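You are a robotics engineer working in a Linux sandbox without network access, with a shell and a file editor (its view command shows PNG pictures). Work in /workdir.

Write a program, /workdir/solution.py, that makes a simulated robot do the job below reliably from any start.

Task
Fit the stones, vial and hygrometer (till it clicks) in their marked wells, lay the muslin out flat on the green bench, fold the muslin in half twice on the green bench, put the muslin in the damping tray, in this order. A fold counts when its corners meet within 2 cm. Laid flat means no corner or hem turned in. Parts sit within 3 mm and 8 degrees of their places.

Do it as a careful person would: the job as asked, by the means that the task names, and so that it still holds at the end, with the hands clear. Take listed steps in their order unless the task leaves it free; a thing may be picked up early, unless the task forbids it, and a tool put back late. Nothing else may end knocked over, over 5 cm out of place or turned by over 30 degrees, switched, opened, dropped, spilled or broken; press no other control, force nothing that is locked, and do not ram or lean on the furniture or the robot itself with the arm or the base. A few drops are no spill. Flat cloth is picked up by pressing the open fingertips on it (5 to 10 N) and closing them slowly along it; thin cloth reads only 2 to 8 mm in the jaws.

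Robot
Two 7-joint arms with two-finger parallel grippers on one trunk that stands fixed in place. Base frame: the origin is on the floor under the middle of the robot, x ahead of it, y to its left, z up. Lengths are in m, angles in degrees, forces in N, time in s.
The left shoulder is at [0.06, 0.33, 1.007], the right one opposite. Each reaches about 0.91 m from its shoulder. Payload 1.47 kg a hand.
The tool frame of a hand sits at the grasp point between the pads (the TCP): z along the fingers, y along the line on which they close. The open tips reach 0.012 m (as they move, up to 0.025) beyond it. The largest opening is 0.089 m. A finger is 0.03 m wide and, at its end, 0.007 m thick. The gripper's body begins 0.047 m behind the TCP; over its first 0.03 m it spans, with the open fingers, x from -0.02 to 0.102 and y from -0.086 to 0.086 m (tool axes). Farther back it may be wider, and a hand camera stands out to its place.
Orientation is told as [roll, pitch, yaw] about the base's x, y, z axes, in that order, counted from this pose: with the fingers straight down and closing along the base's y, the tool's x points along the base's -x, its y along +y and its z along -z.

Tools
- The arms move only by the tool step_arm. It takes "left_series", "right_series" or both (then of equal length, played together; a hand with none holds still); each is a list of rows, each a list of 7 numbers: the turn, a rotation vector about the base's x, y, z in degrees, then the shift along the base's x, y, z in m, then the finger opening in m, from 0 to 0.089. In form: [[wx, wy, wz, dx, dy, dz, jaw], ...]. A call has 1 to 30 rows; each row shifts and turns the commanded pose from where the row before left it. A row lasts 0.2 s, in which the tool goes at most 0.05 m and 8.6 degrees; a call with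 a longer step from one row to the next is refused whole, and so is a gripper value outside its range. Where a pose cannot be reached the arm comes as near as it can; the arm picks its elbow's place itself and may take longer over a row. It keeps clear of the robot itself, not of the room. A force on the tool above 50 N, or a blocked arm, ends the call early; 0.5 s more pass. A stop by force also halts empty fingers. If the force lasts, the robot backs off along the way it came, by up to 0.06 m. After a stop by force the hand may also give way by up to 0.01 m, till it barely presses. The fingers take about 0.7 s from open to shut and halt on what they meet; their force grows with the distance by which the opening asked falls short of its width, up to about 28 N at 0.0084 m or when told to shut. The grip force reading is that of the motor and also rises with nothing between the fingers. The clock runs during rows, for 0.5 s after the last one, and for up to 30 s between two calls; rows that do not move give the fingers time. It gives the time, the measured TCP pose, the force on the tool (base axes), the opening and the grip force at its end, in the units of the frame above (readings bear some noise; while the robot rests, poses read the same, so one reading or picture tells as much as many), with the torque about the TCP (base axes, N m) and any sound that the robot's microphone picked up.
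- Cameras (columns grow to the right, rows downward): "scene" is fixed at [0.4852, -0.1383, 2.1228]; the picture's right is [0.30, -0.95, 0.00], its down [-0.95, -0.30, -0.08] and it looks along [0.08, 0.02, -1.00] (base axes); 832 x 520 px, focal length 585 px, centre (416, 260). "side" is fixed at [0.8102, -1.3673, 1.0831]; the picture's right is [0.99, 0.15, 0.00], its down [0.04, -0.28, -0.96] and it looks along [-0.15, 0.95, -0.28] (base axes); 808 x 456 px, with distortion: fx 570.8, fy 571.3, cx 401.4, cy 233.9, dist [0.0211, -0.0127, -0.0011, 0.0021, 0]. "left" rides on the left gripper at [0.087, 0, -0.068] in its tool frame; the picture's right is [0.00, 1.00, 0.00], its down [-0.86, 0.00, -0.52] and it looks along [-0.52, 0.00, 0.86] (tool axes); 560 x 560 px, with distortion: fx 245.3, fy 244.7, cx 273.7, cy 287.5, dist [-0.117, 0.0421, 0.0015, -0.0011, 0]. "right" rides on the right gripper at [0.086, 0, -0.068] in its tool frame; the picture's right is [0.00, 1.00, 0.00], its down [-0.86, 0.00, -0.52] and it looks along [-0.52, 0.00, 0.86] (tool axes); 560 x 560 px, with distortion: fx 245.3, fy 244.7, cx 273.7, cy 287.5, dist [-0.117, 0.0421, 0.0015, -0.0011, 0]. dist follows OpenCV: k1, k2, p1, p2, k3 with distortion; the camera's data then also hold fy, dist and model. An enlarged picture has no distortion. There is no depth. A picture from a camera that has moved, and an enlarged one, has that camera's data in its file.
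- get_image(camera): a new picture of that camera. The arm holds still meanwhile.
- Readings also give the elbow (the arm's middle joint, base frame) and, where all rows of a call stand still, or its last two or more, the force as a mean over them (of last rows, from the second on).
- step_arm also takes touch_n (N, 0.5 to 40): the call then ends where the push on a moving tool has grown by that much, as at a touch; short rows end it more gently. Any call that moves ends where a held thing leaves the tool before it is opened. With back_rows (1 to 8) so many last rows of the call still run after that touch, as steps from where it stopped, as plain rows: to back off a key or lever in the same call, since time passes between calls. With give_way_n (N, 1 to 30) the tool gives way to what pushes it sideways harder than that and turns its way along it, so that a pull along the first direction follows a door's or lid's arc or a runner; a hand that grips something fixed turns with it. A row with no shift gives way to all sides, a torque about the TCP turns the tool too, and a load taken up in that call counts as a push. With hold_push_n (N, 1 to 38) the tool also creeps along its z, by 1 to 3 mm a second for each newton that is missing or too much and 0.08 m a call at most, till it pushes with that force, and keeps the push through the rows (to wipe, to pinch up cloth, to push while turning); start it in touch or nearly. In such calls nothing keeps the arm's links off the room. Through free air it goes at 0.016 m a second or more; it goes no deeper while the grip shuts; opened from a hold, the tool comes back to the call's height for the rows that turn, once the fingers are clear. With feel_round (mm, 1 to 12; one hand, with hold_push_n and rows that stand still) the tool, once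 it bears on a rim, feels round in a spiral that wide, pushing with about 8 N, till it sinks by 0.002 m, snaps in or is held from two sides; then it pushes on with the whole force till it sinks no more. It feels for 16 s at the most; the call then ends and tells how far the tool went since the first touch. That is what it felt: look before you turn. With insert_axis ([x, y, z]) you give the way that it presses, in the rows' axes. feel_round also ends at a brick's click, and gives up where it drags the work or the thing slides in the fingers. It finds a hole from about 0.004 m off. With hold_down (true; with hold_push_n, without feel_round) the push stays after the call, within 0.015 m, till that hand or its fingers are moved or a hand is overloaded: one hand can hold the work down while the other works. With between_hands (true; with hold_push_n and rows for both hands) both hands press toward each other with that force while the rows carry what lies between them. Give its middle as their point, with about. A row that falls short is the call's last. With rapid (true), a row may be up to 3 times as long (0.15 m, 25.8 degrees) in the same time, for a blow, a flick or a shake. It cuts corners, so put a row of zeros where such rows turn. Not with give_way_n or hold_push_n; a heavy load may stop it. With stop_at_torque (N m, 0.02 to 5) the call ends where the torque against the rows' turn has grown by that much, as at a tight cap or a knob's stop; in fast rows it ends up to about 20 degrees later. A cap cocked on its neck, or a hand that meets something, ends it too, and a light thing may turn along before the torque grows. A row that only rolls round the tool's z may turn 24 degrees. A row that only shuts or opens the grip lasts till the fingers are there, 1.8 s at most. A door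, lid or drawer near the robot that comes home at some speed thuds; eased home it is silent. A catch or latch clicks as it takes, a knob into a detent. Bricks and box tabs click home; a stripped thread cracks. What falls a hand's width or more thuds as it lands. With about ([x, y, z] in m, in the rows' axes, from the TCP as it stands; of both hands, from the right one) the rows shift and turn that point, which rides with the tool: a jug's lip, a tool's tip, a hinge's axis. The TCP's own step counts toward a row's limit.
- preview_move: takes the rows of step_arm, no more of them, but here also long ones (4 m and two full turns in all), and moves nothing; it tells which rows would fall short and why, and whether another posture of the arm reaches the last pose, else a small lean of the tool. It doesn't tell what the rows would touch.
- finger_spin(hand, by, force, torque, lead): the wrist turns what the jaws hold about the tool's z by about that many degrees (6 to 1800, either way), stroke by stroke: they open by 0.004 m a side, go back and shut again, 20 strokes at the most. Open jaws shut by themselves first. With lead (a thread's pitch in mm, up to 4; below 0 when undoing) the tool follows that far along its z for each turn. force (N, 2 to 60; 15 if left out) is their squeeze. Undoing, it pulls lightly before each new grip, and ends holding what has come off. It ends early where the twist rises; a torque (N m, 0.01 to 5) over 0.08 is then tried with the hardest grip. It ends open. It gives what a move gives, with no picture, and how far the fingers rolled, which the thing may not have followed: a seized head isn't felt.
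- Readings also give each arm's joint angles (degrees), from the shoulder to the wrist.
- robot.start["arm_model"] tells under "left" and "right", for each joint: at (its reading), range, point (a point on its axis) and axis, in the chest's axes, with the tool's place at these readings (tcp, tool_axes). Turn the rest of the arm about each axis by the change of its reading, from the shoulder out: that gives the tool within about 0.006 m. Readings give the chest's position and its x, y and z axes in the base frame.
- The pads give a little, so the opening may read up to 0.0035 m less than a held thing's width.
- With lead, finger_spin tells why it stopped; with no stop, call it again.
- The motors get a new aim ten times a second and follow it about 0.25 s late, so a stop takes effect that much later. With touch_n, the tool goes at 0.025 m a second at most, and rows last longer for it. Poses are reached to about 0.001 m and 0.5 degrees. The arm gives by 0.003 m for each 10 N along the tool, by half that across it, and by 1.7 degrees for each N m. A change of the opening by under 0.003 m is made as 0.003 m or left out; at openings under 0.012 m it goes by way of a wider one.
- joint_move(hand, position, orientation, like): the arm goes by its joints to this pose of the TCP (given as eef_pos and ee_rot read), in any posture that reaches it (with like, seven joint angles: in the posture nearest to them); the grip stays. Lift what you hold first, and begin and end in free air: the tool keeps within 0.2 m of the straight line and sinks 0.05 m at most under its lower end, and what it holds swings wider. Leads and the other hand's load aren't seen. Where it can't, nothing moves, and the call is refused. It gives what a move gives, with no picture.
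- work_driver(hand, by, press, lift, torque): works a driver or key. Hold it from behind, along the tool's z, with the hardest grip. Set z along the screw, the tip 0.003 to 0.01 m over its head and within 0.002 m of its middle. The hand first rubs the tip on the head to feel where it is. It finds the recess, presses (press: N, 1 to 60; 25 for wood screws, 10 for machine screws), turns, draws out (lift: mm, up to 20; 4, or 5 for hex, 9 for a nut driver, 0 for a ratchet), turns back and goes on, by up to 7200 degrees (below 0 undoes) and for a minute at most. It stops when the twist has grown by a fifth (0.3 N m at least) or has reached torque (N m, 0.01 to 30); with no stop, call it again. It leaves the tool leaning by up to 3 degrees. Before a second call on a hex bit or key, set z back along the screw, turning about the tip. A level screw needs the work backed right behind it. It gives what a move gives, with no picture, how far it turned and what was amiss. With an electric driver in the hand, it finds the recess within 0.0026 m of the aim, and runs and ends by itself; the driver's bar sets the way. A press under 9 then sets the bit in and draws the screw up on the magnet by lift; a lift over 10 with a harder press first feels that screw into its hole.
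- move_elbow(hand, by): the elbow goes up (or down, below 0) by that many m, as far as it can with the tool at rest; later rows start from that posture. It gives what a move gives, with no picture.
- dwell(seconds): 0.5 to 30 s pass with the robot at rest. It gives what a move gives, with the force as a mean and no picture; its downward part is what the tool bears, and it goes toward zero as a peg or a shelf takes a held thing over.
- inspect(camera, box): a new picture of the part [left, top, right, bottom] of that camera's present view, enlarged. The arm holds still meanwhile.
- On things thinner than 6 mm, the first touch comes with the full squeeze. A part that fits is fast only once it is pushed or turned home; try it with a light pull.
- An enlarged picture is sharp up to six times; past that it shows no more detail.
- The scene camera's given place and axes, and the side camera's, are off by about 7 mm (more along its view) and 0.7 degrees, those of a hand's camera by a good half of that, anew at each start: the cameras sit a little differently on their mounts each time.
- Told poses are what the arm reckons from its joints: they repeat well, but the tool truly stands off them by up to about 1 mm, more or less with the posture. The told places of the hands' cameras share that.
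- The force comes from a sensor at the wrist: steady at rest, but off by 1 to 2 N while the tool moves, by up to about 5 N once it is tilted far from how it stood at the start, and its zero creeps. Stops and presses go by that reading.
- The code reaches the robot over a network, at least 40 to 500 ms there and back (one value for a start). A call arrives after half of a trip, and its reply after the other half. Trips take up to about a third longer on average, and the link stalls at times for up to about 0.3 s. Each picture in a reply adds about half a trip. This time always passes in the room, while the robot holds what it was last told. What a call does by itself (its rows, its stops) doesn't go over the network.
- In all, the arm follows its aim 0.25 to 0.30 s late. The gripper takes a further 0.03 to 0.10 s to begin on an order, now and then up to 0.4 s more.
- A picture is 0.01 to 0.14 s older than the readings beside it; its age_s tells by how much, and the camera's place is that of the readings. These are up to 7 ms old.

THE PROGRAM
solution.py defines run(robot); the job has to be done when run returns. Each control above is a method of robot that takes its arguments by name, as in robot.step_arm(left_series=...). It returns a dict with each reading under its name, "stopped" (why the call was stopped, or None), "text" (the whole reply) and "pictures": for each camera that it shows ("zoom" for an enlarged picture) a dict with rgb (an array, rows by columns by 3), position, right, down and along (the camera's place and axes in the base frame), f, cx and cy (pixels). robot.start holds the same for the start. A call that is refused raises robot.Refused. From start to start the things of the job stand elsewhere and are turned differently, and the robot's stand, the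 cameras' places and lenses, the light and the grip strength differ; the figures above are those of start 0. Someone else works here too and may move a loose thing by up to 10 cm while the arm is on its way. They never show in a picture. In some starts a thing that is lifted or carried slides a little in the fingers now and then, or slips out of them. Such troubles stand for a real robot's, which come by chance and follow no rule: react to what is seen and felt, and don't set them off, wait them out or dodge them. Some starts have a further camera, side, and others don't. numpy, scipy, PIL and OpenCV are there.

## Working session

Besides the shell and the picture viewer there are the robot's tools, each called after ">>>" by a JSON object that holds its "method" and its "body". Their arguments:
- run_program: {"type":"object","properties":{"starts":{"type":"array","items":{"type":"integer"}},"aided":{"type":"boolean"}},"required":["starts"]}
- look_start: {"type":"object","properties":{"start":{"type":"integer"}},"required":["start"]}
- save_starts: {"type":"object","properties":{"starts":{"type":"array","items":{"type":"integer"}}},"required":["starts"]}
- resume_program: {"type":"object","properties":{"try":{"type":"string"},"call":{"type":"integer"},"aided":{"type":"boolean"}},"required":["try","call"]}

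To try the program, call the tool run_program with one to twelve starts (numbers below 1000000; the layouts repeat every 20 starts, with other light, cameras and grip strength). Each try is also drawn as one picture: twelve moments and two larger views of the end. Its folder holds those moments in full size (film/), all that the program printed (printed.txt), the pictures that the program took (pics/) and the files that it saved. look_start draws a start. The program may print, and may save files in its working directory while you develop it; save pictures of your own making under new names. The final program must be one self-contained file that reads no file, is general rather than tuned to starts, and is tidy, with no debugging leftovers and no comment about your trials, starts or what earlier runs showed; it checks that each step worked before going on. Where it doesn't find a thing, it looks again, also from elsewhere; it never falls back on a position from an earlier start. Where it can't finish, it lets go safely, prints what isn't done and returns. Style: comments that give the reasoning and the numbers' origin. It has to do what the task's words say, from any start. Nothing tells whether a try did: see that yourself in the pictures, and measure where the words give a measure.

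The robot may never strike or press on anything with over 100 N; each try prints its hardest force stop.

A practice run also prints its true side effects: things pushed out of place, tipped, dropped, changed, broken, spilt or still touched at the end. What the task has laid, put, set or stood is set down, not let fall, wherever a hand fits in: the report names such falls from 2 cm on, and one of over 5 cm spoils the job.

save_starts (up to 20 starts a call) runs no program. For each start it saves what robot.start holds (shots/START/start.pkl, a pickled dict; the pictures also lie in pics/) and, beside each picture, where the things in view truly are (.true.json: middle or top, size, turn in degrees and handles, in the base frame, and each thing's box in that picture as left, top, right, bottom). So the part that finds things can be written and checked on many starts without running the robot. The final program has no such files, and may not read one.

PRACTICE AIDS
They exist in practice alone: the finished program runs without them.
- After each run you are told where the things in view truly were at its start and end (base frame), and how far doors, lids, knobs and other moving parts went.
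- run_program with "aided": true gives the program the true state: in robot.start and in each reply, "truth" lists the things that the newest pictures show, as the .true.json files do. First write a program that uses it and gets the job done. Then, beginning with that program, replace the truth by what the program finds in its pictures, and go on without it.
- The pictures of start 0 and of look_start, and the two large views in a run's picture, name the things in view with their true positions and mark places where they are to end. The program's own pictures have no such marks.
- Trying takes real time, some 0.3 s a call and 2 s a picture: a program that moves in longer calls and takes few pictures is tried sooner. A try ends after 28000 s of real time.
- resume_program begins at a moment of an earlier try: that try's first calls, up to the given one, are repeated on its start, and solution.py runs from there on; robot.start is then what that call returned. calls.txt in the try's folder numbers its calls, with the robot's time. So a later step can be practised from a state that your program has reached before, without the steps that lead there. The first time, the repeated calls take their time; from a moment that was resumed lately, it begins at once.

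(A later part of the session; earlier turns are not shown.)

View /workdir/v/a.png

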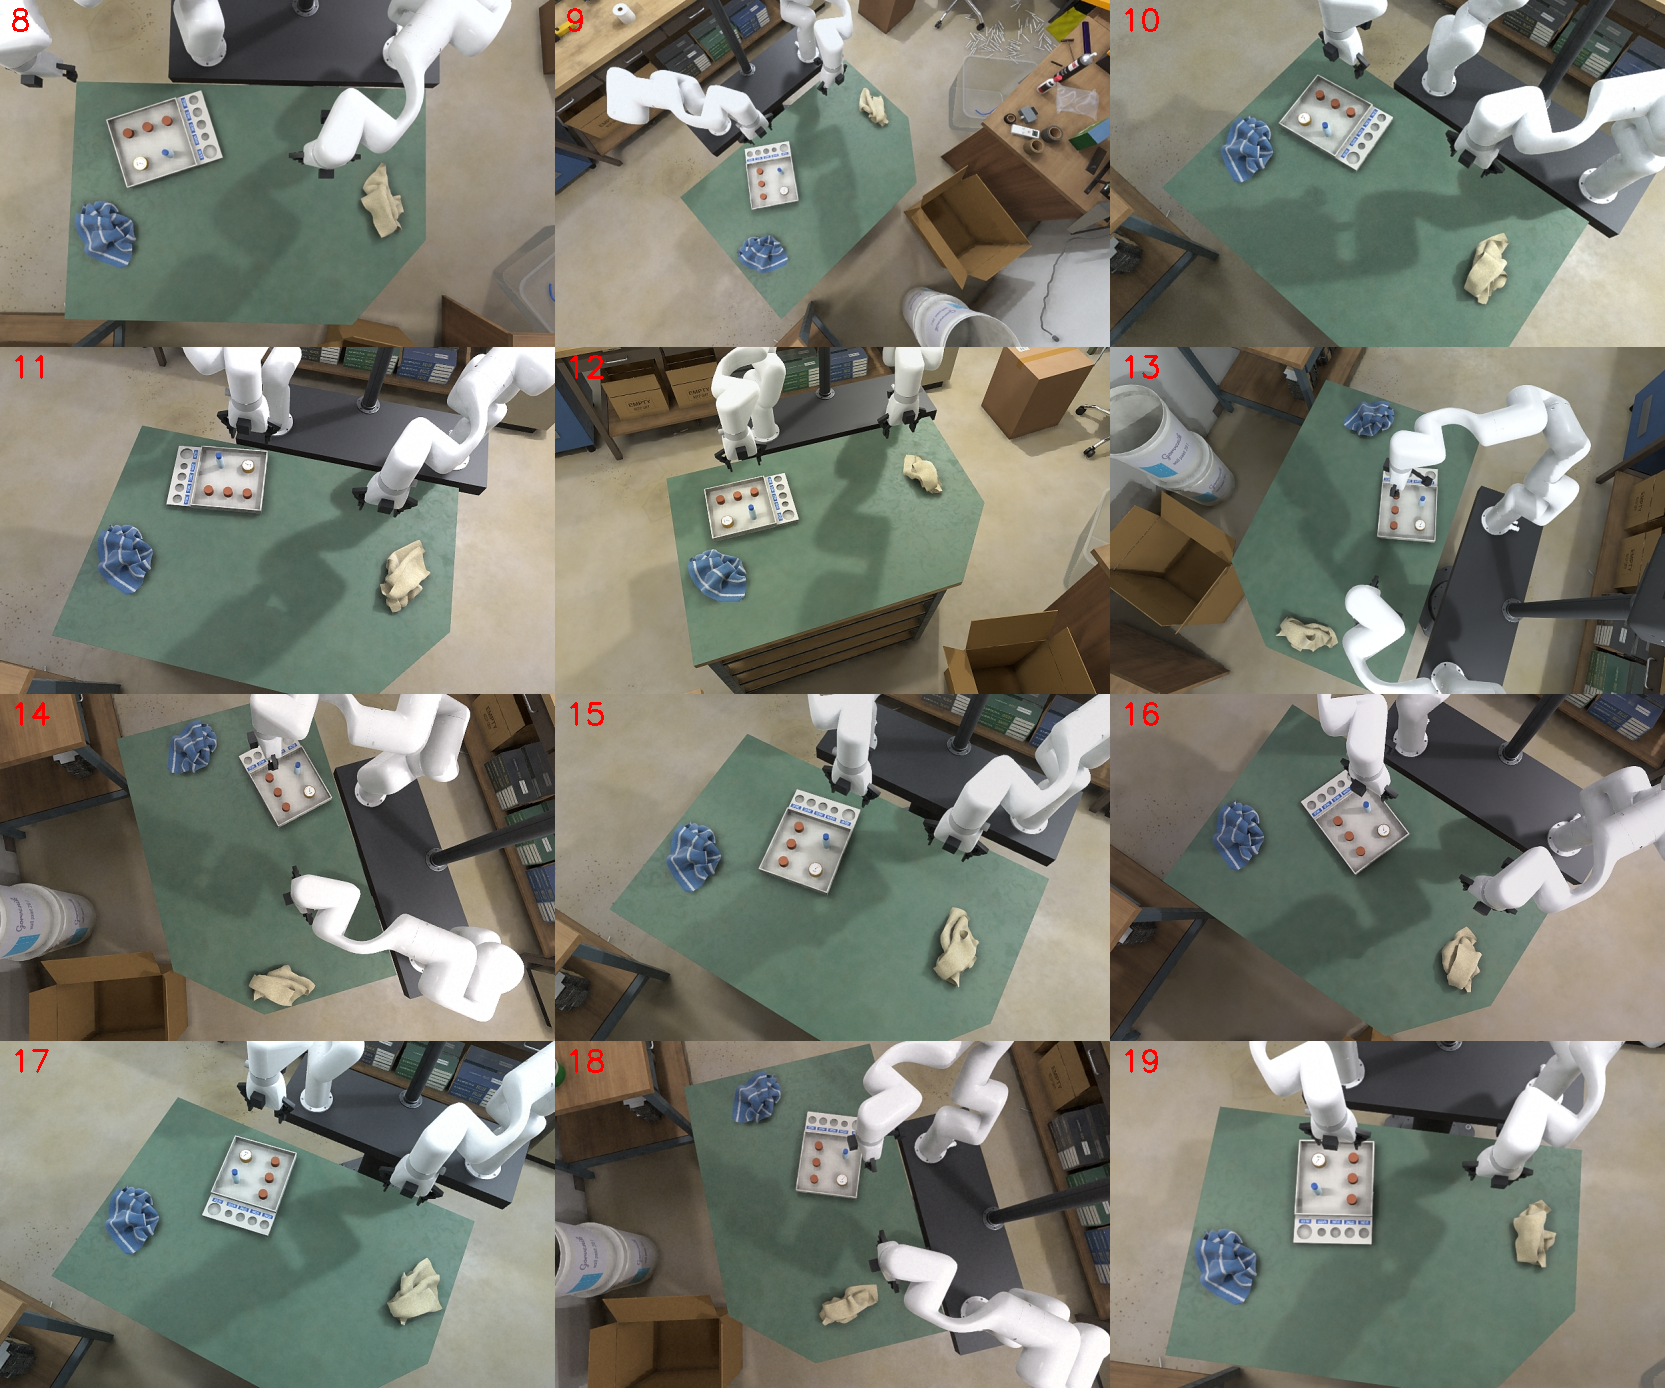

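```bash
cd /workdir; python3 -c "
import json,pickle,numpy as np,glob
for i in range(0,20,3):
    T=json.load(open(f'shots/{i}/pics/000_scene.true.json'))['things']
    tr=[t for t in T if t['name']=='damping tray'][0]
    a=np.radians(tr['yaw']);R=np.array([[np.cos(a),np.sin(a)],[-np.sin(a),np.cos(a)]])
    print(i,[(t['name'][:3],(R@(np.array(t['centre'][:2])-tr['centre'][:2])).round(3).tolist(),(t['yaw']-tr['yaw'])%360) for t in T if t['name'] in('clay stone','water vial','hygrometer')])
"
mkdir -p dev; cat > dev/base.py <<'EOF'
import numpy as np, cv2, time
from scipy.spatial.transform import Rotation as Rot

R0 = np.diag([-1.0, 1.0, -1.0])
def rot_of(rpy):
    return Rot.from_euler('xyz', rpy, degrees=True).as_matrix() @ R0
def rpy_of(R):
    return Rot.from_matrix(R @ R0).as_euler('xyz', degrees=True)

class Bot:
    def __init__(s, robot):
        s.r = robot; s.last = robot.start
        s.jaw = {h: min(0.089, max(0, robot.start[h + '_width'])) for h in ('left', 'right')}
    def pos(s, h): return np.array(s.last[h + '_eef_pos'], float)
    def R(s, h): return rot_of(s.last[h + '_ee_rot'])
    def call(s, name, **k):
        o = getattr(s.r, name)(**k)
        if 'left_eef_pos' in o: s.last = o
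        return o
    def go(s, speed=0.04, **targets):
        """targets: hand=(pos, rpy or None, jaw or None)"""
        kw = {k: v for k, v in targets.items() if k not in ('left', 'right')}
        T = {k: v for k, v in targets.items() if k in ('left', 'right')}
        D = {}; n = 1
        for h, (p, rpy, jaw) in T.items():
            d = np.zeros(3) if p is None else np.array(p, float) - s.pos(h)
            w = np.zeros(3) if rpy is None else Rot.from_matrix(rot_of(rpy) @ s.R(h).T).as_rotvec(degrees=True)
            if jaw is not None: s.jaw[h] = jaw
            D[h] = (w, d); n = max(n, int(np.ceil(np.linalg.norm(d) / speed)), int(np.ceil(np.linalg.norm(w) / 8)))
        left = n
        while left > 0:
            m = min(30, left); left -= m
            o = s.call('step_arm', **{h + '_series': [[*map(float, w / n), *map(float, d / n), s.jaw[h]]] * m for h, (w, d) in D.items()}, **kw)
            if o['stopped']: break
        return o
    def show(s, tag, h):
        o = s.last
        print(tag, 't', o['time'], o[h + '_eef_pos'], o[h + '_ee_rot'], 'F', o[h + '_wrist_force'], 'w', o[h + '_width'], 'g', o[h + '_grasp_force'], 'stop', o['stopped'])
EOF
cat dev/base.py > solution.py; cat >> solution.py <<'EOF'

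def run(robot):
    b = Bot(robot)
    t0=time.time()
    o=b.go(left=([0.68,0.29,0.95],[0,0,0],0.089), right=([0.52,-0.40,0.92],[0,0,0],0.089))
    print(o['text']); print(list(o.keys()), list(o['pictures'].keys()), time.time()-t0)
    o=b.go(left=([0.60,0.29,0.92],[0,25,0],0.089), right=([0.45,-0.40,0.92],[0,25,0],0.089))
    b.show('a','left'); b.show('a','right')
    for cam in ('left','right'):
        t0=time.time()
        o=robot.get_image(camera=cam); print(o['text'], time.time()-t0)
        o=robot.inspect(camera=cam, box=[140,100,420,380]); print(o['text']); print({k:(v if k!='rgb' else v.shape) for k,v in o['pictures']['zoom'].items()})
    o=robot.inspect(camera='scene', box=[200,130,340,270]);print({k:(v if k!='rgb' else v.shape) for k,v in o['pictures']['zoom'].items()})
    b.go(left=([0.45,0.05,0.80],[0,0,0],0.089))
    for jaw in (0.089,0.07,0.05,0.03,0.015,0.0):
        b.go(left=([0.45,0.05,0.765],[0,0,0],jaw))
        b.go(left=(None,None,jaw))
        b.show('pre','left')
        b.go(left=([0.45,0.05,0.73],None,None),speed=0.002,touch_n=4)
        b.show('touch %.3f'%jaw,'left')
        o=b.call('dwell',seconds=0.5); b.show('   dwell','left')
        b.go(left=([0.45,0.05,0.775],[0,0,0],jaw))
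    print(o['text'])
EOF
```

```text
0 [('cla', [-0.054, -0.11], 180.0), ('cla', [-0.055, -0.042], 180.0), ('cla', [-0.055, 0.025], 180.0), ('wat', [0.055, -0.0], 180.0), ('hyg', [0.055, -0.1], 0.0)]
3 [('cla', [-0.054, -0.11], 180.0), ('cla', [-0.054, -0.042], 180.0), ('cla', [-0.054, 0.025], 180.0), ('wat', [0.056, 0.001], 180.0), ('hyg', [0.056, -0.099], 0.0)]
6 [('cla', [-0.055, -0.11], 180.0), ('cla', [-0.056, -0.042], 180.0), ('cla', [-0.056, 0.025], 180.0), ('wat', [0.055, 0.0], 180.0), ('hyg', [0.055, -0.1], 0.0)]
9 [('cla', [-0.053, -0.111], 180.0), ('cla', [-0.054, -0.042], 180.0), ('cla', [-0.055, 0.025], 180.0), ('wat', [0.056, 0.0], 180.0), ('hyg', [0.056, -0.099], 0.0)]
12 [('cla', [-0.055, -0.109], 180.0), ('cla', [-0.055, -0.041], 180.0), ('cla', [-0.054, 0.027], 180.0), ('wat', [0.055, -0.0], 180.0), ('hyg', [0.055, -0.1], 0.0)]
15 [('cla', [-0.055, -0.11], 180.0), ('cla', [-0.055, -0.042], 180.0), ('cla', [-0.056, 0.026], 180.0), ('wat', [0.055, 0.0], 180.0), ('hyg', [0.055, -0.1], 0.0)]
18 [('cla', [-0.055, -0.11], 180.0), ('cla', [-0.055, -0.041], 180.0), ('cla', [-0.055, 0.026], 180.0), ('wat', [0.054, 0.001], 180.0), ('hyg', [0.055, -0.1], 0.0)]
```

>>> {"method": "run_program", "body": {"starts": [0], "aided": true}}

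```text
start 0: the program ran to its end; ended at 48 s after 38 calls; force stops 0; side effects: none; picture: runs/002_start0/film.png
truly, at the start (base frame, m): damping tray middle [0.473, -0.455, 0.745], turned -3.0 degrees; clay stone middle [0.413, -0.562, 0.749], turned 177.0 degrees; clay stone middle [0.416, -0.494, 0.749], turned 177.0 degrees; clay stone middle [0.419, -0.427, 0.749], turned 177.0 degrees; water vial middle [0.528, -0.458, 0.774], turned 177.0 degrees; hygrometer middle [0.523, -0.558, 0.748], turned -3.0 degrees; muslin middle [0.637, 0.291, 0.752], its own corners [[0.654, 0.315, 0.734], [0.727, 0.339, 0.746], [0.583, 0.263, 0.768], [0.489, 0.279, 0.734]], 21% lying open; green bench top [0.68, -0.18, 0.73], turned -90.0 degrees; damper top [0.471, -0.498, 0.737], turned -3.0 degrees
truly, at the end (base frame, m): damping tray middle [0.473, -0.455, 0.745], turned -3.0 degrees; clay stone middle [0.413, -0.562, 0.749], turned 177.0 degrees; clay stone middle [0.416, -0.494, 0.749], turned 177.0 degrees; clay stone middle [0.419, -0.427, 0.749], turned 177.0 degrees; water vial middle [0.528, -0.458, 0.774], turned 177.0 degrees; hygrometer middle [0.523, -0.558, 0.748], turned -3.0 degrees; muslin middle [0.637, 0.291, 0.752], its own corners [[0.654, 0.315, 0.734], [0.727, 0.339, 0.746], [0.583, 0.263, 0.768], [0.489, 0.279, 0.734]], 21% lying open; green bench top [0.68, -0.18, 0.73], turned -90.0 degrees; damper top [0.471, -0.498, 0.737], turned -3.0 degrees; filter flannel middle [0.775, -0.653, 0.75], its own corners [[0.763, -0.658, 0.731], [0.698, -0.74, 0.74], [0.728, -0.741, 0.771], [0.897, -0.591, 0.731]], 26% lying open
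.3, 0.0] w 0.05 g 0.1 stop None
touch 0.050 t 27.9 [0.4495, 0.0499, 0.7527] [0.0, 0.1, 0.0] F [0.1, 0.0, 0.5] w 0.05 g 0.1 stop stopped in row 9 (left hand): the force on the tool changed by as much as was asked; the commanded pose now lies on the row's line, as far along as the tool got
   dwell t 29.0 [0.4495, 0.0498, 0.7527] [0.0, 0.1, 0.0] F [0.3, 0.0, 0.6] w 0.05 g 0.1 stop None
pre t 31.6 [0.4495, 0.0501, 0.7648] [0.2, -0.3, 0.0] F [0.3, -0.1, 0.4] w 0.03 g 0.0 stop None
touch 0.030 t 33.7 [0.4498, 0.0504, 0.7548] [0.2, -0.2, 0.0] F [0.0, 0.1, 0.4] w 0.03 g 0.0 stop stopped in row 8 (left hand): the force on the tool changed by as much as was asked; the commanded pose now lies on the row's line, as far along as the tool got
   dwell t 34.8 [0.4497, 0.0503, 0.7548] [0.2, -0.3, 0.0] F [-0.2, 0.0, 0.3] w 0.03 g 0.0 stop None
pre t 37.9 [0.4499, 0.0496, 0.7653] [0.0, 0.2, 0.0] F [0.1, -0.1, 0.5] w 0.0149 g 0.1 stop None
touch 0.015 t 40.1 [0.4498, 0.0502, 0.7549] [0.1, 0.2, 0.0] F [-0.1, 0.0, 0.7] w 0.0149 g 0.0 stop stopped in row 8 (left hand): the force on the tool changed by as much as was asked; the commanded pose now lies on the row's line, as far along as the tool got
   dwell t 41.2 [0.4498, 0.0501, 0.7549] [0.1, 0.2, 0.0] F [-0.1, 0.1, 0.5] w 0.0149 g 0.1 stop None
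pre t 43.8 [0.4502, 0.0491, 0.7647] [0.0, 0.2, 0.0] F [0.5, -0.2, 0.2] w 0.0 g 23.1 stop None
touch 0.000 t 45.9 [0.4498, 0.0499, 0.7542] [0.0, 0.2, 0.0] F [0.0, -0.1, 0.5] w 0.0 g 22.8 stop stopped in row 8 (left hand): the force on the tool changed by as much as was asked; the commanded pose now lies on the row's line, as far along as the tool got
   dwell t 47.0 [0.4498, 0.05, 0.7542] [0.1, 0.2, 0.0] F [0.3, 0.1, 0.3] w 0.0 g 23.3 stop None
time: 47.0
left_eef_pos: [0.4498, 0.05, 0.7542]
left_ee_rot: [0.1, 0.2, 0.0]
left_wrist_force: [0.3, 0.1, 0.3]
left_mean force: [0.27, -0.03, 0.36]
left_moment: [0.0, 0.04, 0.0]
left_width: 0.0
left_grasp_force: 23.3
left_joint angles: [20.7, 23.9, 14.6, 126.0, -11.1, 31.5, -136.3]
left_elbow: [0.2101, 0.259, 1.2541]
right_eef_pos: [0.4506, -0.3999, 0.9195]
right_ee_rot: [-0.3, 25.1, -0.1]
right_wrist_force: [-0.1, -0.4, -0.4]
right_mean force: [-0.12, -0.3, -0.47]
right_moment: [0.01, 0.03, -0.02]
right_width: 0.0888
right_grasp_force: 0.0
right_joint angles: [-26.5, 9.7, 19.6, 112.3, -6.2, 83.6, 175.7]
right_elbow: [0.156, -0.3578, 1.2869]
chest position: [-0.0001, 0.0001, 1.007]
chest axes: [[1.0, 0.0, 0.0], [0.0, 1.0, 0.0], [0.0, 0.0, 1.0]]
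```

```bash
cd /workdir; ls runs/002_start0 runs/002_start0/pics | head -80; grep -v -E "^(left_|right_|chest)" runs/002_start0/printed.txt | cut -c1-420 | head -40; head -8 runs/002_start0/calls.txt | cut -c1-200
```

```text
runs/002_start0:
calls.txt
film
film.png
pics
printed.txt
solution.py

runs/002_start0/pics:
000_left.json
000_left.png
000_right.json
000_right.png
000_scene.json
000_scene.png
000_side.json
000_side.png
004_left.json
004_left.png
005_zoom.json
005_zoom.png
006_right.json
006_right.png
007_zoom.json
007_zoom.png
008_zoom.json
008_zoom.png
time: 3.7
left joints allow a turn about the tool's z of: [0.0, -360.0]
right joints allow a turn about the tool's z of: [0.0, -360.0]
['stopped', 'text', 'time', 'left_eef_pos', 'left_ee_rot', 'left_wrist_force', 'left_moment', 'left_width', 'left_grasp_force', 'left_joint angles', 'left_elbow', 'right_eef_pos', 'right_ee_rot', 'right_wrist_force', 'right_moment', 'right_width', 'right_grasp_force', 'right_joint angles', 'right_elbow', "left joints allow a turn about the tool's z of", "right joints allow a turn about the tool's z of", 'chest positi
a t 5.1 [0.5998, 0.2901, 0.9209] [0.2, 24.9, 0.1] F [0.7, 1.4, 0.7] w 0.0888 g 0.1 stop None
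a t 5.1 [0.4505, -0.4002, 0.92] [-0.1, 24.9, 0.0] F [-0.7, -0.8, 0.3] w 0.0888 g 0.1 stop None
taken 1.1525208950042725
1.84 times; it has an f, cx and cy of its own
{'position': array([0.55  , 0.2907, 1.0177]), 'right': array([0.001 , 1.    , 0.0045]), 'down': array([ 0.9943, -0.0015,  0.1062]), 'along': array([ 0.1062,  0.0043, -0.9943]), 'f': 451.3, 'cx': 266.1, 'cy': 378.9, 'age_s': 0.042, 'rgb': (560, 560, 3)}
taken 0.8241844177246094
1.84 times; it has an f, cx and cy of its own
{'position': array([ 0.4001, -0.3998,  1.0171]), 'right': array([-0.    ,  1.    , -0.0032]), 'down': array([9.945e-01, 3.000e-04, 1.053e-01]), 'along': array([ 0.1053, -0.0032, -0.9944]), 'f': 451.3, 'cx': 266.1, 'cy': 378.9, 'age_s': 0.037, 'rgb': (560, 560, 3)}
{'position': array([ 0.4852, -0.1383,  2.1228]), 'right': array([ 0.3024, -0.9532,  0.    ]), 'down': array([-0.9499, -0.3014, -0.0823]), 'along': array([ 0.0785,  0.0249, -0.9966]), 'f': 2172.0, 'cx': 958.3, 'cy': 482.9, 'age_s': 0.11, 'rgb': (520, 832, 3)}
pre t 10.6 [0.4505, 0.0497, 0.7655] [0.0, 0.0, 0.0] F [0.0, -0.1, 0.2] w 0.0888 g 0.1 stop None
touch 0.089 t 14.0 [0.4503, 0.0499, 0.742] [0.0, 0.0, 0.0] F [0.1, 0.1, 0.5] w 0.0888 g 0.2 stop stopped in row 14 (left hand): the force on the tool changed by as much as was asked; the commanded pose now lies on the row's line, as far along as the tool got
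   dwell t 15.1 [0.4503, 0.0499, 0.7421] [0.0, 0.0, 0.0] F [0.0, 0.1, 0.3] w 0.0888 g 0.3 stop None
pre t 18.2 [0.45, 0.0506, 0.7647] [-0.1, 0.0, 0.0] F [0.1, -0.1, 0.4] w 0.07 g 0.0 stop None
touch 0.070 t 21.1 [0.45, 0.0499, 0.7485] [0.0, 0.0, 0.0] F [-0.1, 0.4, 1.0] w 0.07 g 0.2 stop stopped in row 11 (left hand): the force on the tool changed by as much as was asked; the commanded pose now lies on the row's line, as far along as the tool got
   dwell t 22.2 [0.45, 0.0498, 0.7485] [0.0, 0.0, 0.0] F [-0.1, 0.4, 0.8] w 0.07 g 0.4 stop None
pre t 25.6 [0.4493, 0.0498, 0.7653] [0.0, 0.1, 0.0] F [0.0, -0.3, 0.0] w 0.05 g 0.1 stop None
touch 0.050 t 27.9 [0.4495, 0.0499, 0.7527] [0.0, 0.1, 0.0] F [0.1, 0.0, 0.5] w 0.05 g 0.1 stop stopped in row 9 (left hand): the force on the tool changed by as much as was asked; the commanded pose now lies on the row's line, as far along as the tool got
   dwell t 29.0 [0.4495, 0.0498, 0.7527] [0.0, 0.1, 0.0] F [0.3, 0.0, 0.6] w 0.05 g 0.1 stop None
pre t 31.6 [0.4495, 0.0501, 0.7648] [0.2, -0.3, 0.0] F [0.3, -0.1, 0.4] w 0.03 g 0.0 stop None
touch 0.030 t 33.7 [0.4498, 0.0504, 0.7548] [0.2, -0.2, 0.0] F [0.0, 0.1, 0.4] w 0.03 g 0.0 stop stopped in row 8 (left hand): the force on the tool changed by as much as was asked; the commanded pose now lies on the row's line, as far along as the tool got
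   dwell t 34.8 [0.4497, 0.0503, 0.7548] [0.2, -0.3, 0.0] F [-0.2, 0.0, 0.3] w 0.03 g 0.0 stop None
pre t 37.9 [0.4499, 0.0496, 0.7653] [0.0, 0.2, 0.0] F [0.1, -0.1, 0.5] w 0.0149 g 0.1 stop None
touch 0.015 t 40.1 [0.4498, 0.0502, 0.7549] [0.1, 0.2, 0.0] F [-0.1, 0.0, 0.7] w 0.0149 g 0.0 stop stopped in row 8 (left hand): the force on the tool changed by as much as was asked; the commanded pose now lies on the row's line, as far along as the tool got
   dwell t 41.2 [0.4498, 0.0501, 0.7549] [0.1, 0.2, 0.0] F [-0.1, 0.1, 0.5] w 0.0149 g 0.1 stop None
pre t 43.8 [0.4502, 0.0491, 0.7647] [0.0, 0.2, 0.0] F [0.5, -0.2, 0.2] w 0.0 g 23.1 stop None
touch 0.000 t 45.9 [0.4498, 0.0499, 0.7542] [0.0, 0.2, 0.0] F [0.0, -0.1, 0.5] w 0.0 g 22.8 stop stopped in row 8 (left hand): the force on the tool changed by as much as was asked; the commanded pose now lies on the row's line, as far along as the tool got
   dwell t 47.0 [0.4498, 0.05, 0.7542] [0.1, 0.2, 0.0] F [0.3, 0.1, 0.3] w 0.0 g 23.3 stop None
time: 47.0
1 3.7 s step_arm
2 5.1 s step_arm
3 5.2 s get_image
4 5.4 s inspect
5 5.5 s get_image
6 5.7 s inspect
7 5.8 s inspect
8 8.9 s step_arm
```

```bash
cd /workdir; cat > dev/mont.py <<'EOF'
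import sys, cv2, numpy as np
out=sys.argv[1]; cols=int(sys.argv[2]); h=int(sys.argv[3]); fs=sys.argv[4:]
ims=[]
for f in fs:
    im=cv2.imread(f)
    if im is None: print('missing',f); continue
    im=cv2.resize(im,(int(im.shape[1]*h/im.shape[0]),h),interpolation=cv2.INTER_AREA if im.shape[0]>h else cv2.INTER_CUBIC)
    cv2.putText(im,'/'.join(f.split('/')[-1:])[:-4],(4,14),0,0.5,(0,0,255),1)
    ims.append(im)
rows=[np.hstack(ims[k:k+cols]) for k in range(0,len(ims),cols)]
W=max(r.shape[1] for r in rows)
cv2.imwrite(out,np.vstack([np.pad(r,((0,0),(0,W-r.shape[1]),(0,0))) for r in rows]))
EOF
P=runs/002_start0/pics; python3 dev/mont.py v/a.png 3 560 $P/004_left.png $P/005_zoom.png $P/006_right.png $P/007_zoom.png $P/008_zoom.png
```

```text
(no output)
```

View /workdir/v/a.png

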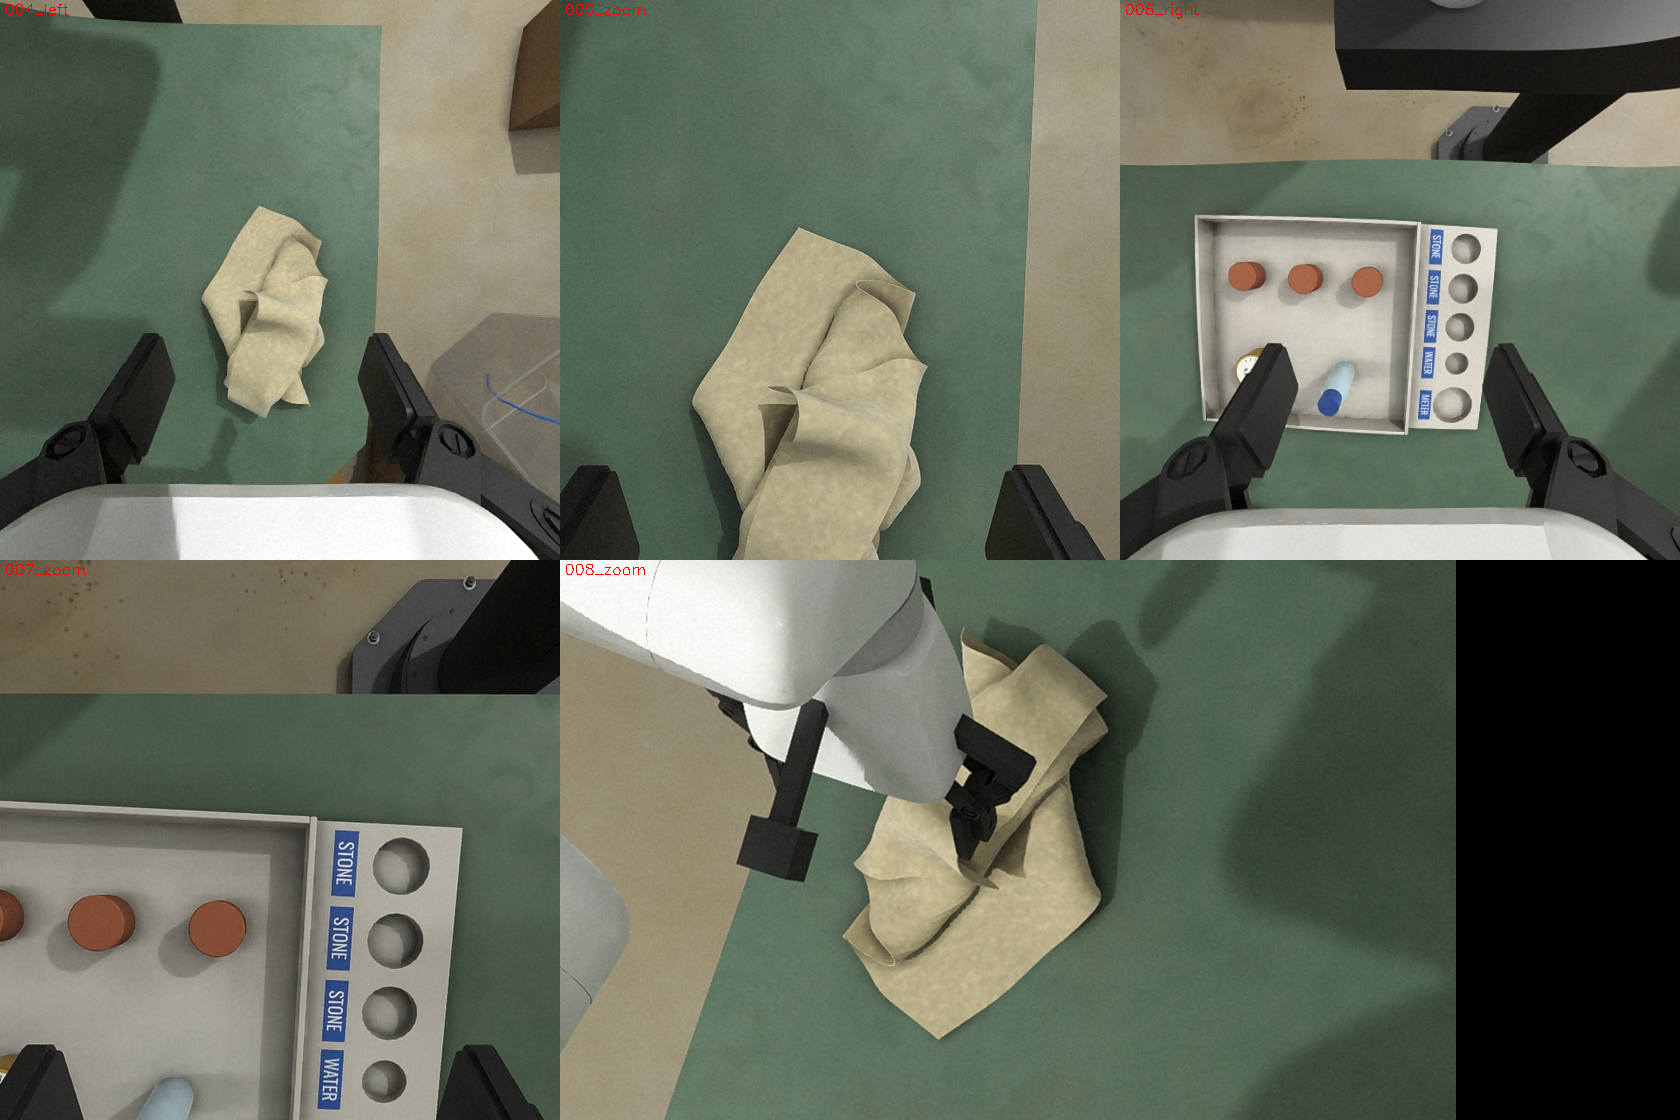

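```bash
cd /workdir; cat >> dev/base.py <<'EOF'
    def truth(s, name='muslin', cam='scene'):
        o = s.r.get_image(camera=cam)
        for t in o.get('truth', []):
            if t['name'] == name:
                print('   truth', {k: v for k, v in t.items() if k not in ('name', 'box')}); return t
    def pinch(s, h, xy, yaw, jaw=0.04, push=7, z0=0.80, n=8):
        s.go(**{h: ([xy[0], xy[1], z0], [0, 0, yaw], jaw)})
        s.go(**{h: ([xy[0], xy[1], 0.768], [0, 0, yaw], jaw)})
        s.go(**{h: ([xy[0], xy[1], 0.745], None, None)}, speed=0.002, touch_n=3); s.show('touch', h)
        rows = [[0, 0, 0, 0, 0, 0, jaw]] * 3 + [[0, 0, 0, 0, 0, 0, float(j)] for j in np.linspace(jaw, 0, n + 1)[1:]] + [[0] * 7] * 3
        s.call('step_arm', **{h + '_series': rows}, hold_push_n=push); s.jaw[h] = 0.0; s.show('pinched', h)
EOF
cat dev/base.py > solution.py; cat >> solution.py <<'EOF'

def run(robot):
    b = Bot(robot)
    t0=time.time()
    print(robot.start['truth'])
    b.go(left=([0.51,0.28,0.85],[0,0,0],0.04), right=([0.45,-0.30,1.0],[0,0,0],0.089))
    b.pinch('left',[0.512,0.281],0)
    robot.get_image(camera='left')
    print('real',time.time()-t0)
    b.go(left=([0.512,0.281,0.82],None,None),speed=0.02); b.show('lift','left')
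    robot.get_image(camera='left')
    b.go(left=([0.52,0.281,1.30],None,None),speed=0.02); b.show('lift','left')
    b.go(left=([0.55,0.05,1.30],None,None),speed=0.02); b.show('lift','left')
    b.call('dwell',seconds=2)
    b.truth(); b.truth(cam='side'); robot.get_image(camera='left')
    robot.inspect(camera='side',box=[150,0,550,228])
    print('real',time.time()-t0)
EOF
```

```text
(no output)
```

>>> {"method": "run_program", "body": {"starts": [0], "aided": true}}

```text
start 0: the program ran to its end; ended at 26 s after 15 calls; force stops 0; side effects: none; picture: runs/003_start0/film.png
truly, at the start (base frame, m): damping tray middle [0.473, -0.455, 0.745], turned -3.0 degrees; clay stone middle [0.413, -0.562, 0.749], turned 177.0 degrees; clay stone middle [0.416, -0.494, 0.749], turned 177.0 degrees; clay stone middle [0.419, -0.427, 0.749], turned 177.0 degrees; water vial middle [0.528, -0.458, 0.774], turned 177.0 degrees; hygrometer middle [0.523, -0.558, 0.748], turned -3.0 degrees; muslin middle [0.637, 0.291, 0.752], its own corners [[0.654, 0.315, 0.734], [0.727, 0.339, 0.746], [0.583, 0.263, 0.768], [0.489, 0.279, 0.734]], 21% lying open; green bench top [0.68, -0.18, 0.73], turned -90.0 degrees; damper top [0.471, -0.498, 0.737], turned -3.0 degrees
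truly, at the end (base frame, m): damping tray middle [0.473, -0.455, 0.745], turned -3.0 degrees; clay stone middle [0.413, -0.562, 0.749], turned 177.0 degrees; clay stone middle [0.416, -0.494, 0.749], turned 177.0 degrees; clay stone middle [0.419, -0.427, 0.749], turned 177.0 degrees; water vial middle [0.528, -0.458, 0.774], turned 177.0 degrees; hygrometer middle [0.523, -0.558, 0.748], turned -3.0 degrees; muslin middle [0.636, 0.291, 0.751], its own corners [[0.654, 0.315, 0.734], [0.727, 0.339, 0.746], [0.579, 0.266, 0.767], [0.48, 0.272, 0.736]], 21% lying open; green bench top [0.68, -0.18, 0.73], turned -90.0 degrees; damper top [0.471, -0.498, 0.737], turned -3.0 degrees
 'foot_top_z': [0.73, 0.76]}, {'name': 'clay stone', 'centre': [0.413, -0.562, 0.749], 'size': [0.032, 0.032, 0.024], 'yaw': 177.0, 'tilt': 0, 'foot_top_z': [0.737, 0.761]}, {'name': 'clay stone', 'centre': [0.416, -0.494, 0.749], 'size': [0.032, 0.032, 0.024], 'yaw': 177.0, 'tilt': 0, 'foot_top_z': [0.737, 0.761]}, {'name': 'clay stone', 'centre': [0.419, -0.427, 0.749], 'size': [0.032, 0.032, 0.024], 'yaw': 177.0, 'tilt': 0, 'foot_top_z': [0.737, 0.761]}, {'name': 'water vial', 'centre': [0.528, -0.458, 0.774], 'size': [0.026, 0.026, 0.074], 'yaw': 177.0, 'tilt': 0, 'foot_top_z': [0.737, 0.811]}, {'name': 'hygrometer', 'centre': [0.523, -0.558, 0.748], 'size': [0.046, 0.046, 0.022], 'yaw': -3.0, 'tilt': 0, 'foot_top_z': [0.737, 0.759]}, {'name': 'muslin', 'centre': [0.637, 0.291, 0.752], 'corners': [[0.712, 0.244, 0.75], [0.727, 0.339, 0.746], [0.526, 0.346, 0.735], [0.489, 0.279, 0.734]], 'top_z': 0.802, 'own_corners': [[0.654, 0.315, 0.734], [0.727, 0.339, 0.746], [0.583, 0.263, 0.768], [0.489, 0.279, 0.734]], 'lies_open': 0.21}, {'name': 'green bench', 'top': [0.68, -0.18, 0.73], 'size':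 [1.18, 0.78], 'yaw': -90.0}, {'name': 'damper', 'top': [0.471, -0.498, 0.737], 'size': [0.228, 0.232], 'yaw': -3.0}]
touch t 9.1 [0.5122, 0.2808, 0.7552] [-0.1, -0.1, 0.0] F [0.0, 0.1, 0.3] w 0.0396 g 0.1 stop stopped in row 9 (left hand): the force on the tool changed by as much as was asked; the commanded pose now lies on the row's line, as far along as the tool got
pinched t 14.1 [0.5134, 0.2807, 0.7553] [-0.2, -0.3, -0.1] F [-0.8, -0.5, 7.9] w 0.0 g 22.6 stop None
real 26.858155250549316
lift t 15.7 [0.5106, 0.2816, 0.8171] [-0.2, -0.2, -0.1] F [0.1, 0.2, -0.1] w 0.0 g 22.3 stop None
lift t 21.6 [0.5198, 0.282, 1.2809] [-0.2, -0.2, -0.2] F [0.0, -0.2, -0.1] w 0.0 g 22.6 stop None
lift t 22.5 [0.5199, 0.2722, 1.2809] [-0.2, -0.1, -0.2] F [-0.1, 0.0, 0.1] w 0.0 g 22.9 stop None
   truth {'centre': [0.636, 0.291, 0.751], 'corners': [[0.727, 0.339, 0.746], [0.526, 0.349, 0.745], [0.48, 0.272, 0.736], [0.71, 0.243, 0.75]], 'top_z': 0.801, 'own_corners': [[0.654, 0.315, 0.734], [0.727, 0.339, 0.746], [0.579, 0.266, 0.767], [0.48, 0.272, 0.736]], 'lies_open': 0.21}
   truth {'centre': [0.636, 0.291, 0.751], 'corners': [[0.727, 0.339, 0.746], [0.526, 0.349, 0.745], [0.48, 0.272, 0.736], [0.71, 0.243, 0.75]], 'top_z': 0.801, 'own_corners': [[0.654, 0.315, 0.734], [0.727, 0.339, 0.746], [0.579, 0.266, 0.767], [0.48, 0.272, 0.736]], 'lies_open': 0.21}
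real 43.37984108924866
```

```bash
cd /workdir; P=runs/003_start0/pics; ls $P; cat runs/003_start0/calls.txt; python3 dev/mont.py v/a.png 3 560 $P/007_left.png $P/009_left.png
```

```text
000_left.json
000_left.png
000_right.json
000_right.png
000_scene.json
000_scene.png
000_side.json
000_side.png
008_left.json
008_left.png
010_left.json
010_left.png
015_scene.json
015_scene.png
016_side.json
016_side.png
017_left.json
017_left.png
018_zoom.json
018_zoom.png
1 3.7 s step_arm
2 5.8 s step_arm
3 6.7 s step_arm
4 9.1 s step_arm
5 14.1 s step_arm
6 14.2 s get_image
7 15.7 s step_arm
8 15.8 s get_image
9 21.6 s step_arm
10 22.5 s step_arm
11 25.1 s dwell
12 25.2 s get_image
13 25.4 s get_image
14 25.6 s get_image
15 25.7 s inspect
missing runs/003_start0/pics/007_left.png
missing runs/003_start0/pics/009_left.png[ WARN:0@0.007] global loadsave.cpp:275 findDecoder imread_('runs/003_start0/pics/007_left.png'): can't open/read file: check file path/integrity
[ WARN:0@0.008] global loadsave.cpp:275 findDecoder imread_('runs/003_start0/pics/009_left.png'): can't open/read file: check file path/integrity
Traceback (most recent call last):
  File "/workdir/dev/mont.py", line 11, in <module>
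    W=max(r.shape[1] for r in rows)
ValueError: max() iterable argument is empty
```

View /workdir/v/a.png

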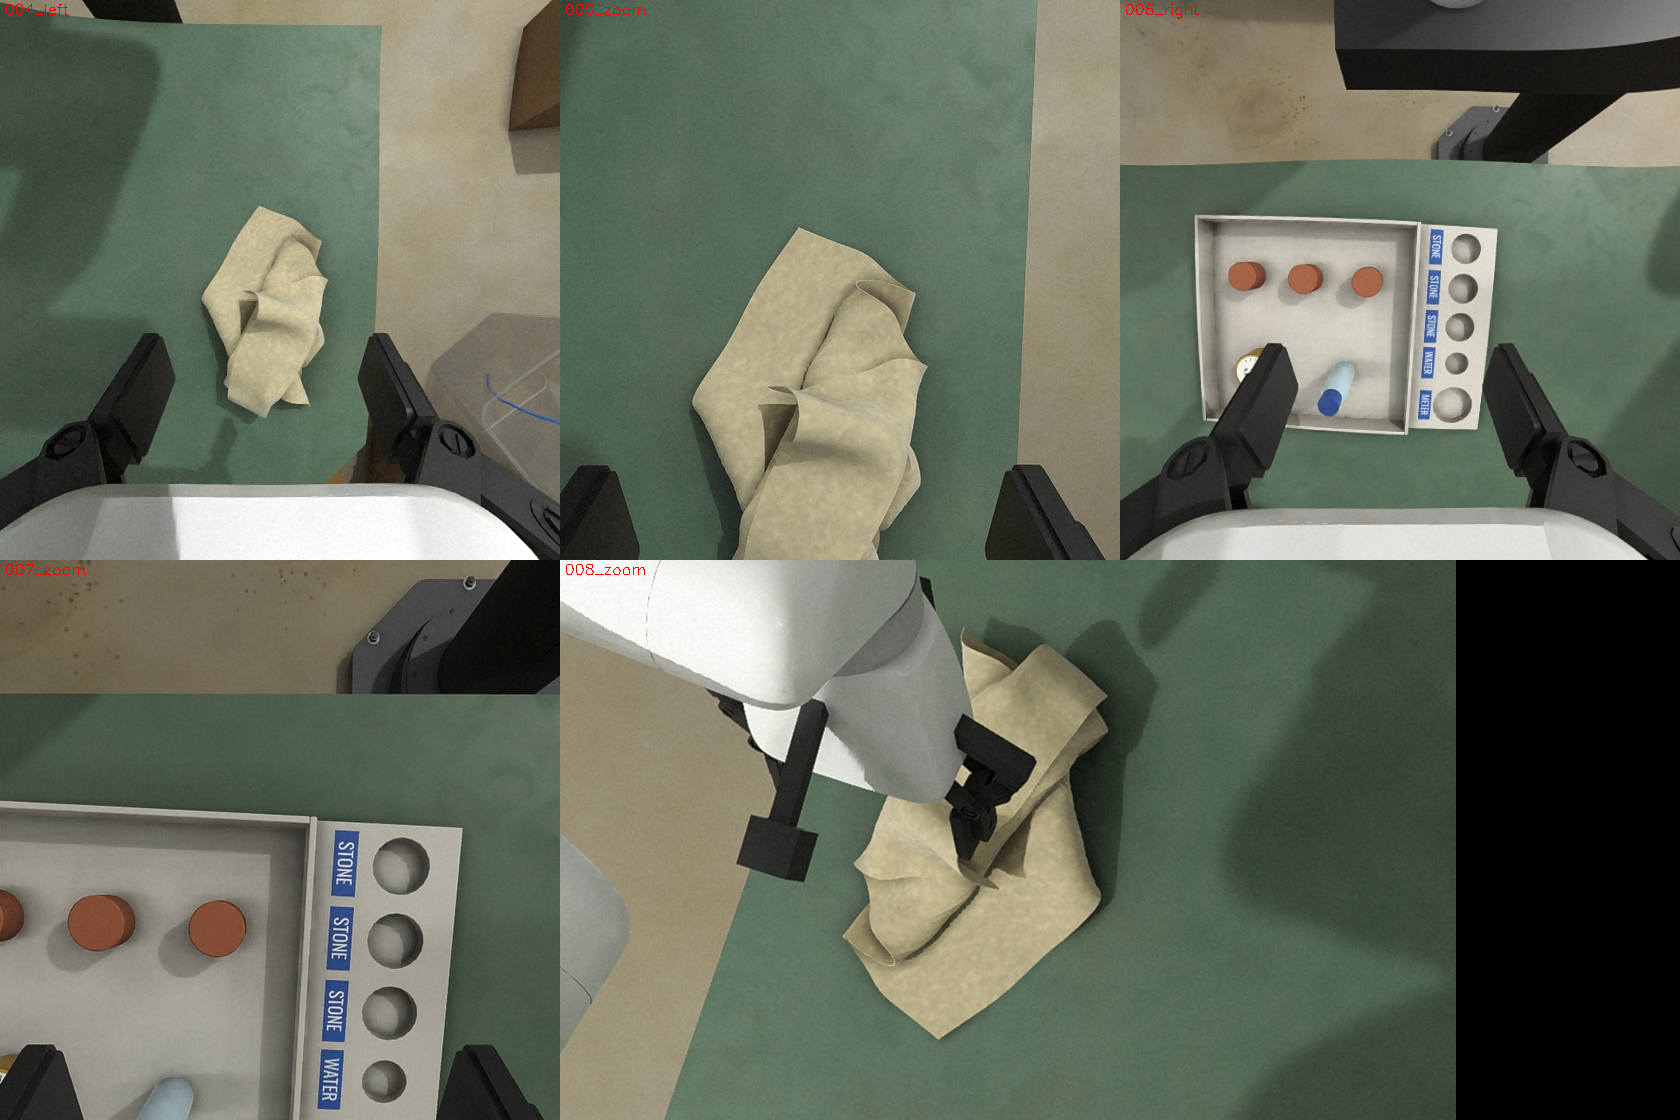

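```bash
cd /workdir; P=runs/003_start0/pics; python3 dev/mont.py v/a.png 3 480 $P/008_left.png $P/010_left.png
```

```text
(no output)
```

View /workdir/v/a.png

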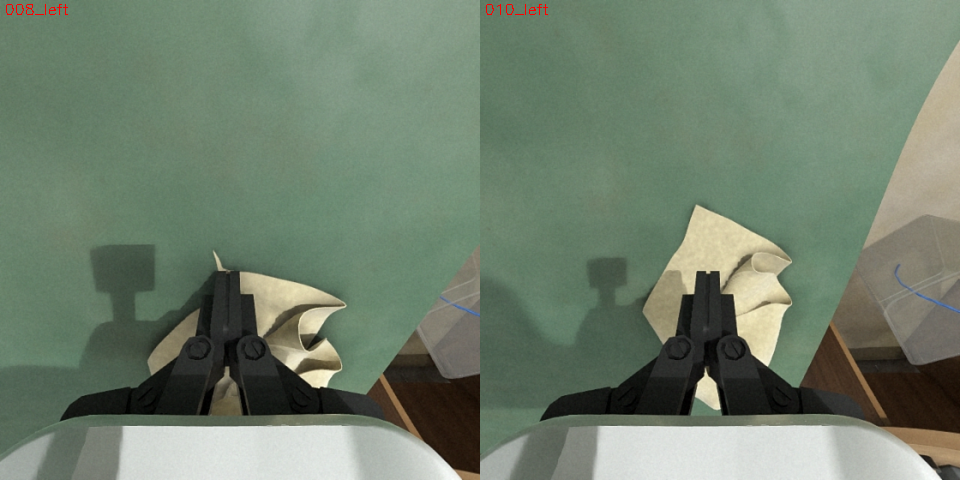

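```bash
cd /workdir; cat dev/base.py > solution.py; cat >> solution.py <<'EOF'

def run(robot):
    b = Bot(robot)
    t0=time.time()
    b.go(left=([0.51,0.28,0.85],[0,0,0],0.04), right=([0.45,-0.30,1.0],[0,0,0],0.089))
    for jaw,inset,yaw,push,n in [(0.07,0.035,0,8,12),(0.05,0.03,0,10,12),(0.07,0.03,90,8,12),(0.05,0.02,90,8,12),(0.06,0.025,45,8,12),(0.04,0.035,0,8,8)]:
        t=b.truth(cam='side')
        c=np.array(t['own_corners'][3][:2])
        xy=c+[inset,0.002]
        print('== try',jaw,inset,yaw,push,n)
        b.pinch('left',xy,yaw,jaw=jaw,push=push,n=n,z0=0.82)
        robot.inspect(camera='left',box=[180,220,380,420])
        b.go(left=([*xy,0.81],None,None),speed=0.01); b.show('lift','left')
        robot.inspect(camera='left',box=[130,170,430,470])
        b.truth(cam='side')
        b.go(left=([*xy,0.76],None,None),speed=0.02)
        b.go(left=(None,None,0.05))
        b.go(left=([*xy,0.82],None,None))
        print('real',time.time()-t0)
EOF
```

```text
(no output)
```

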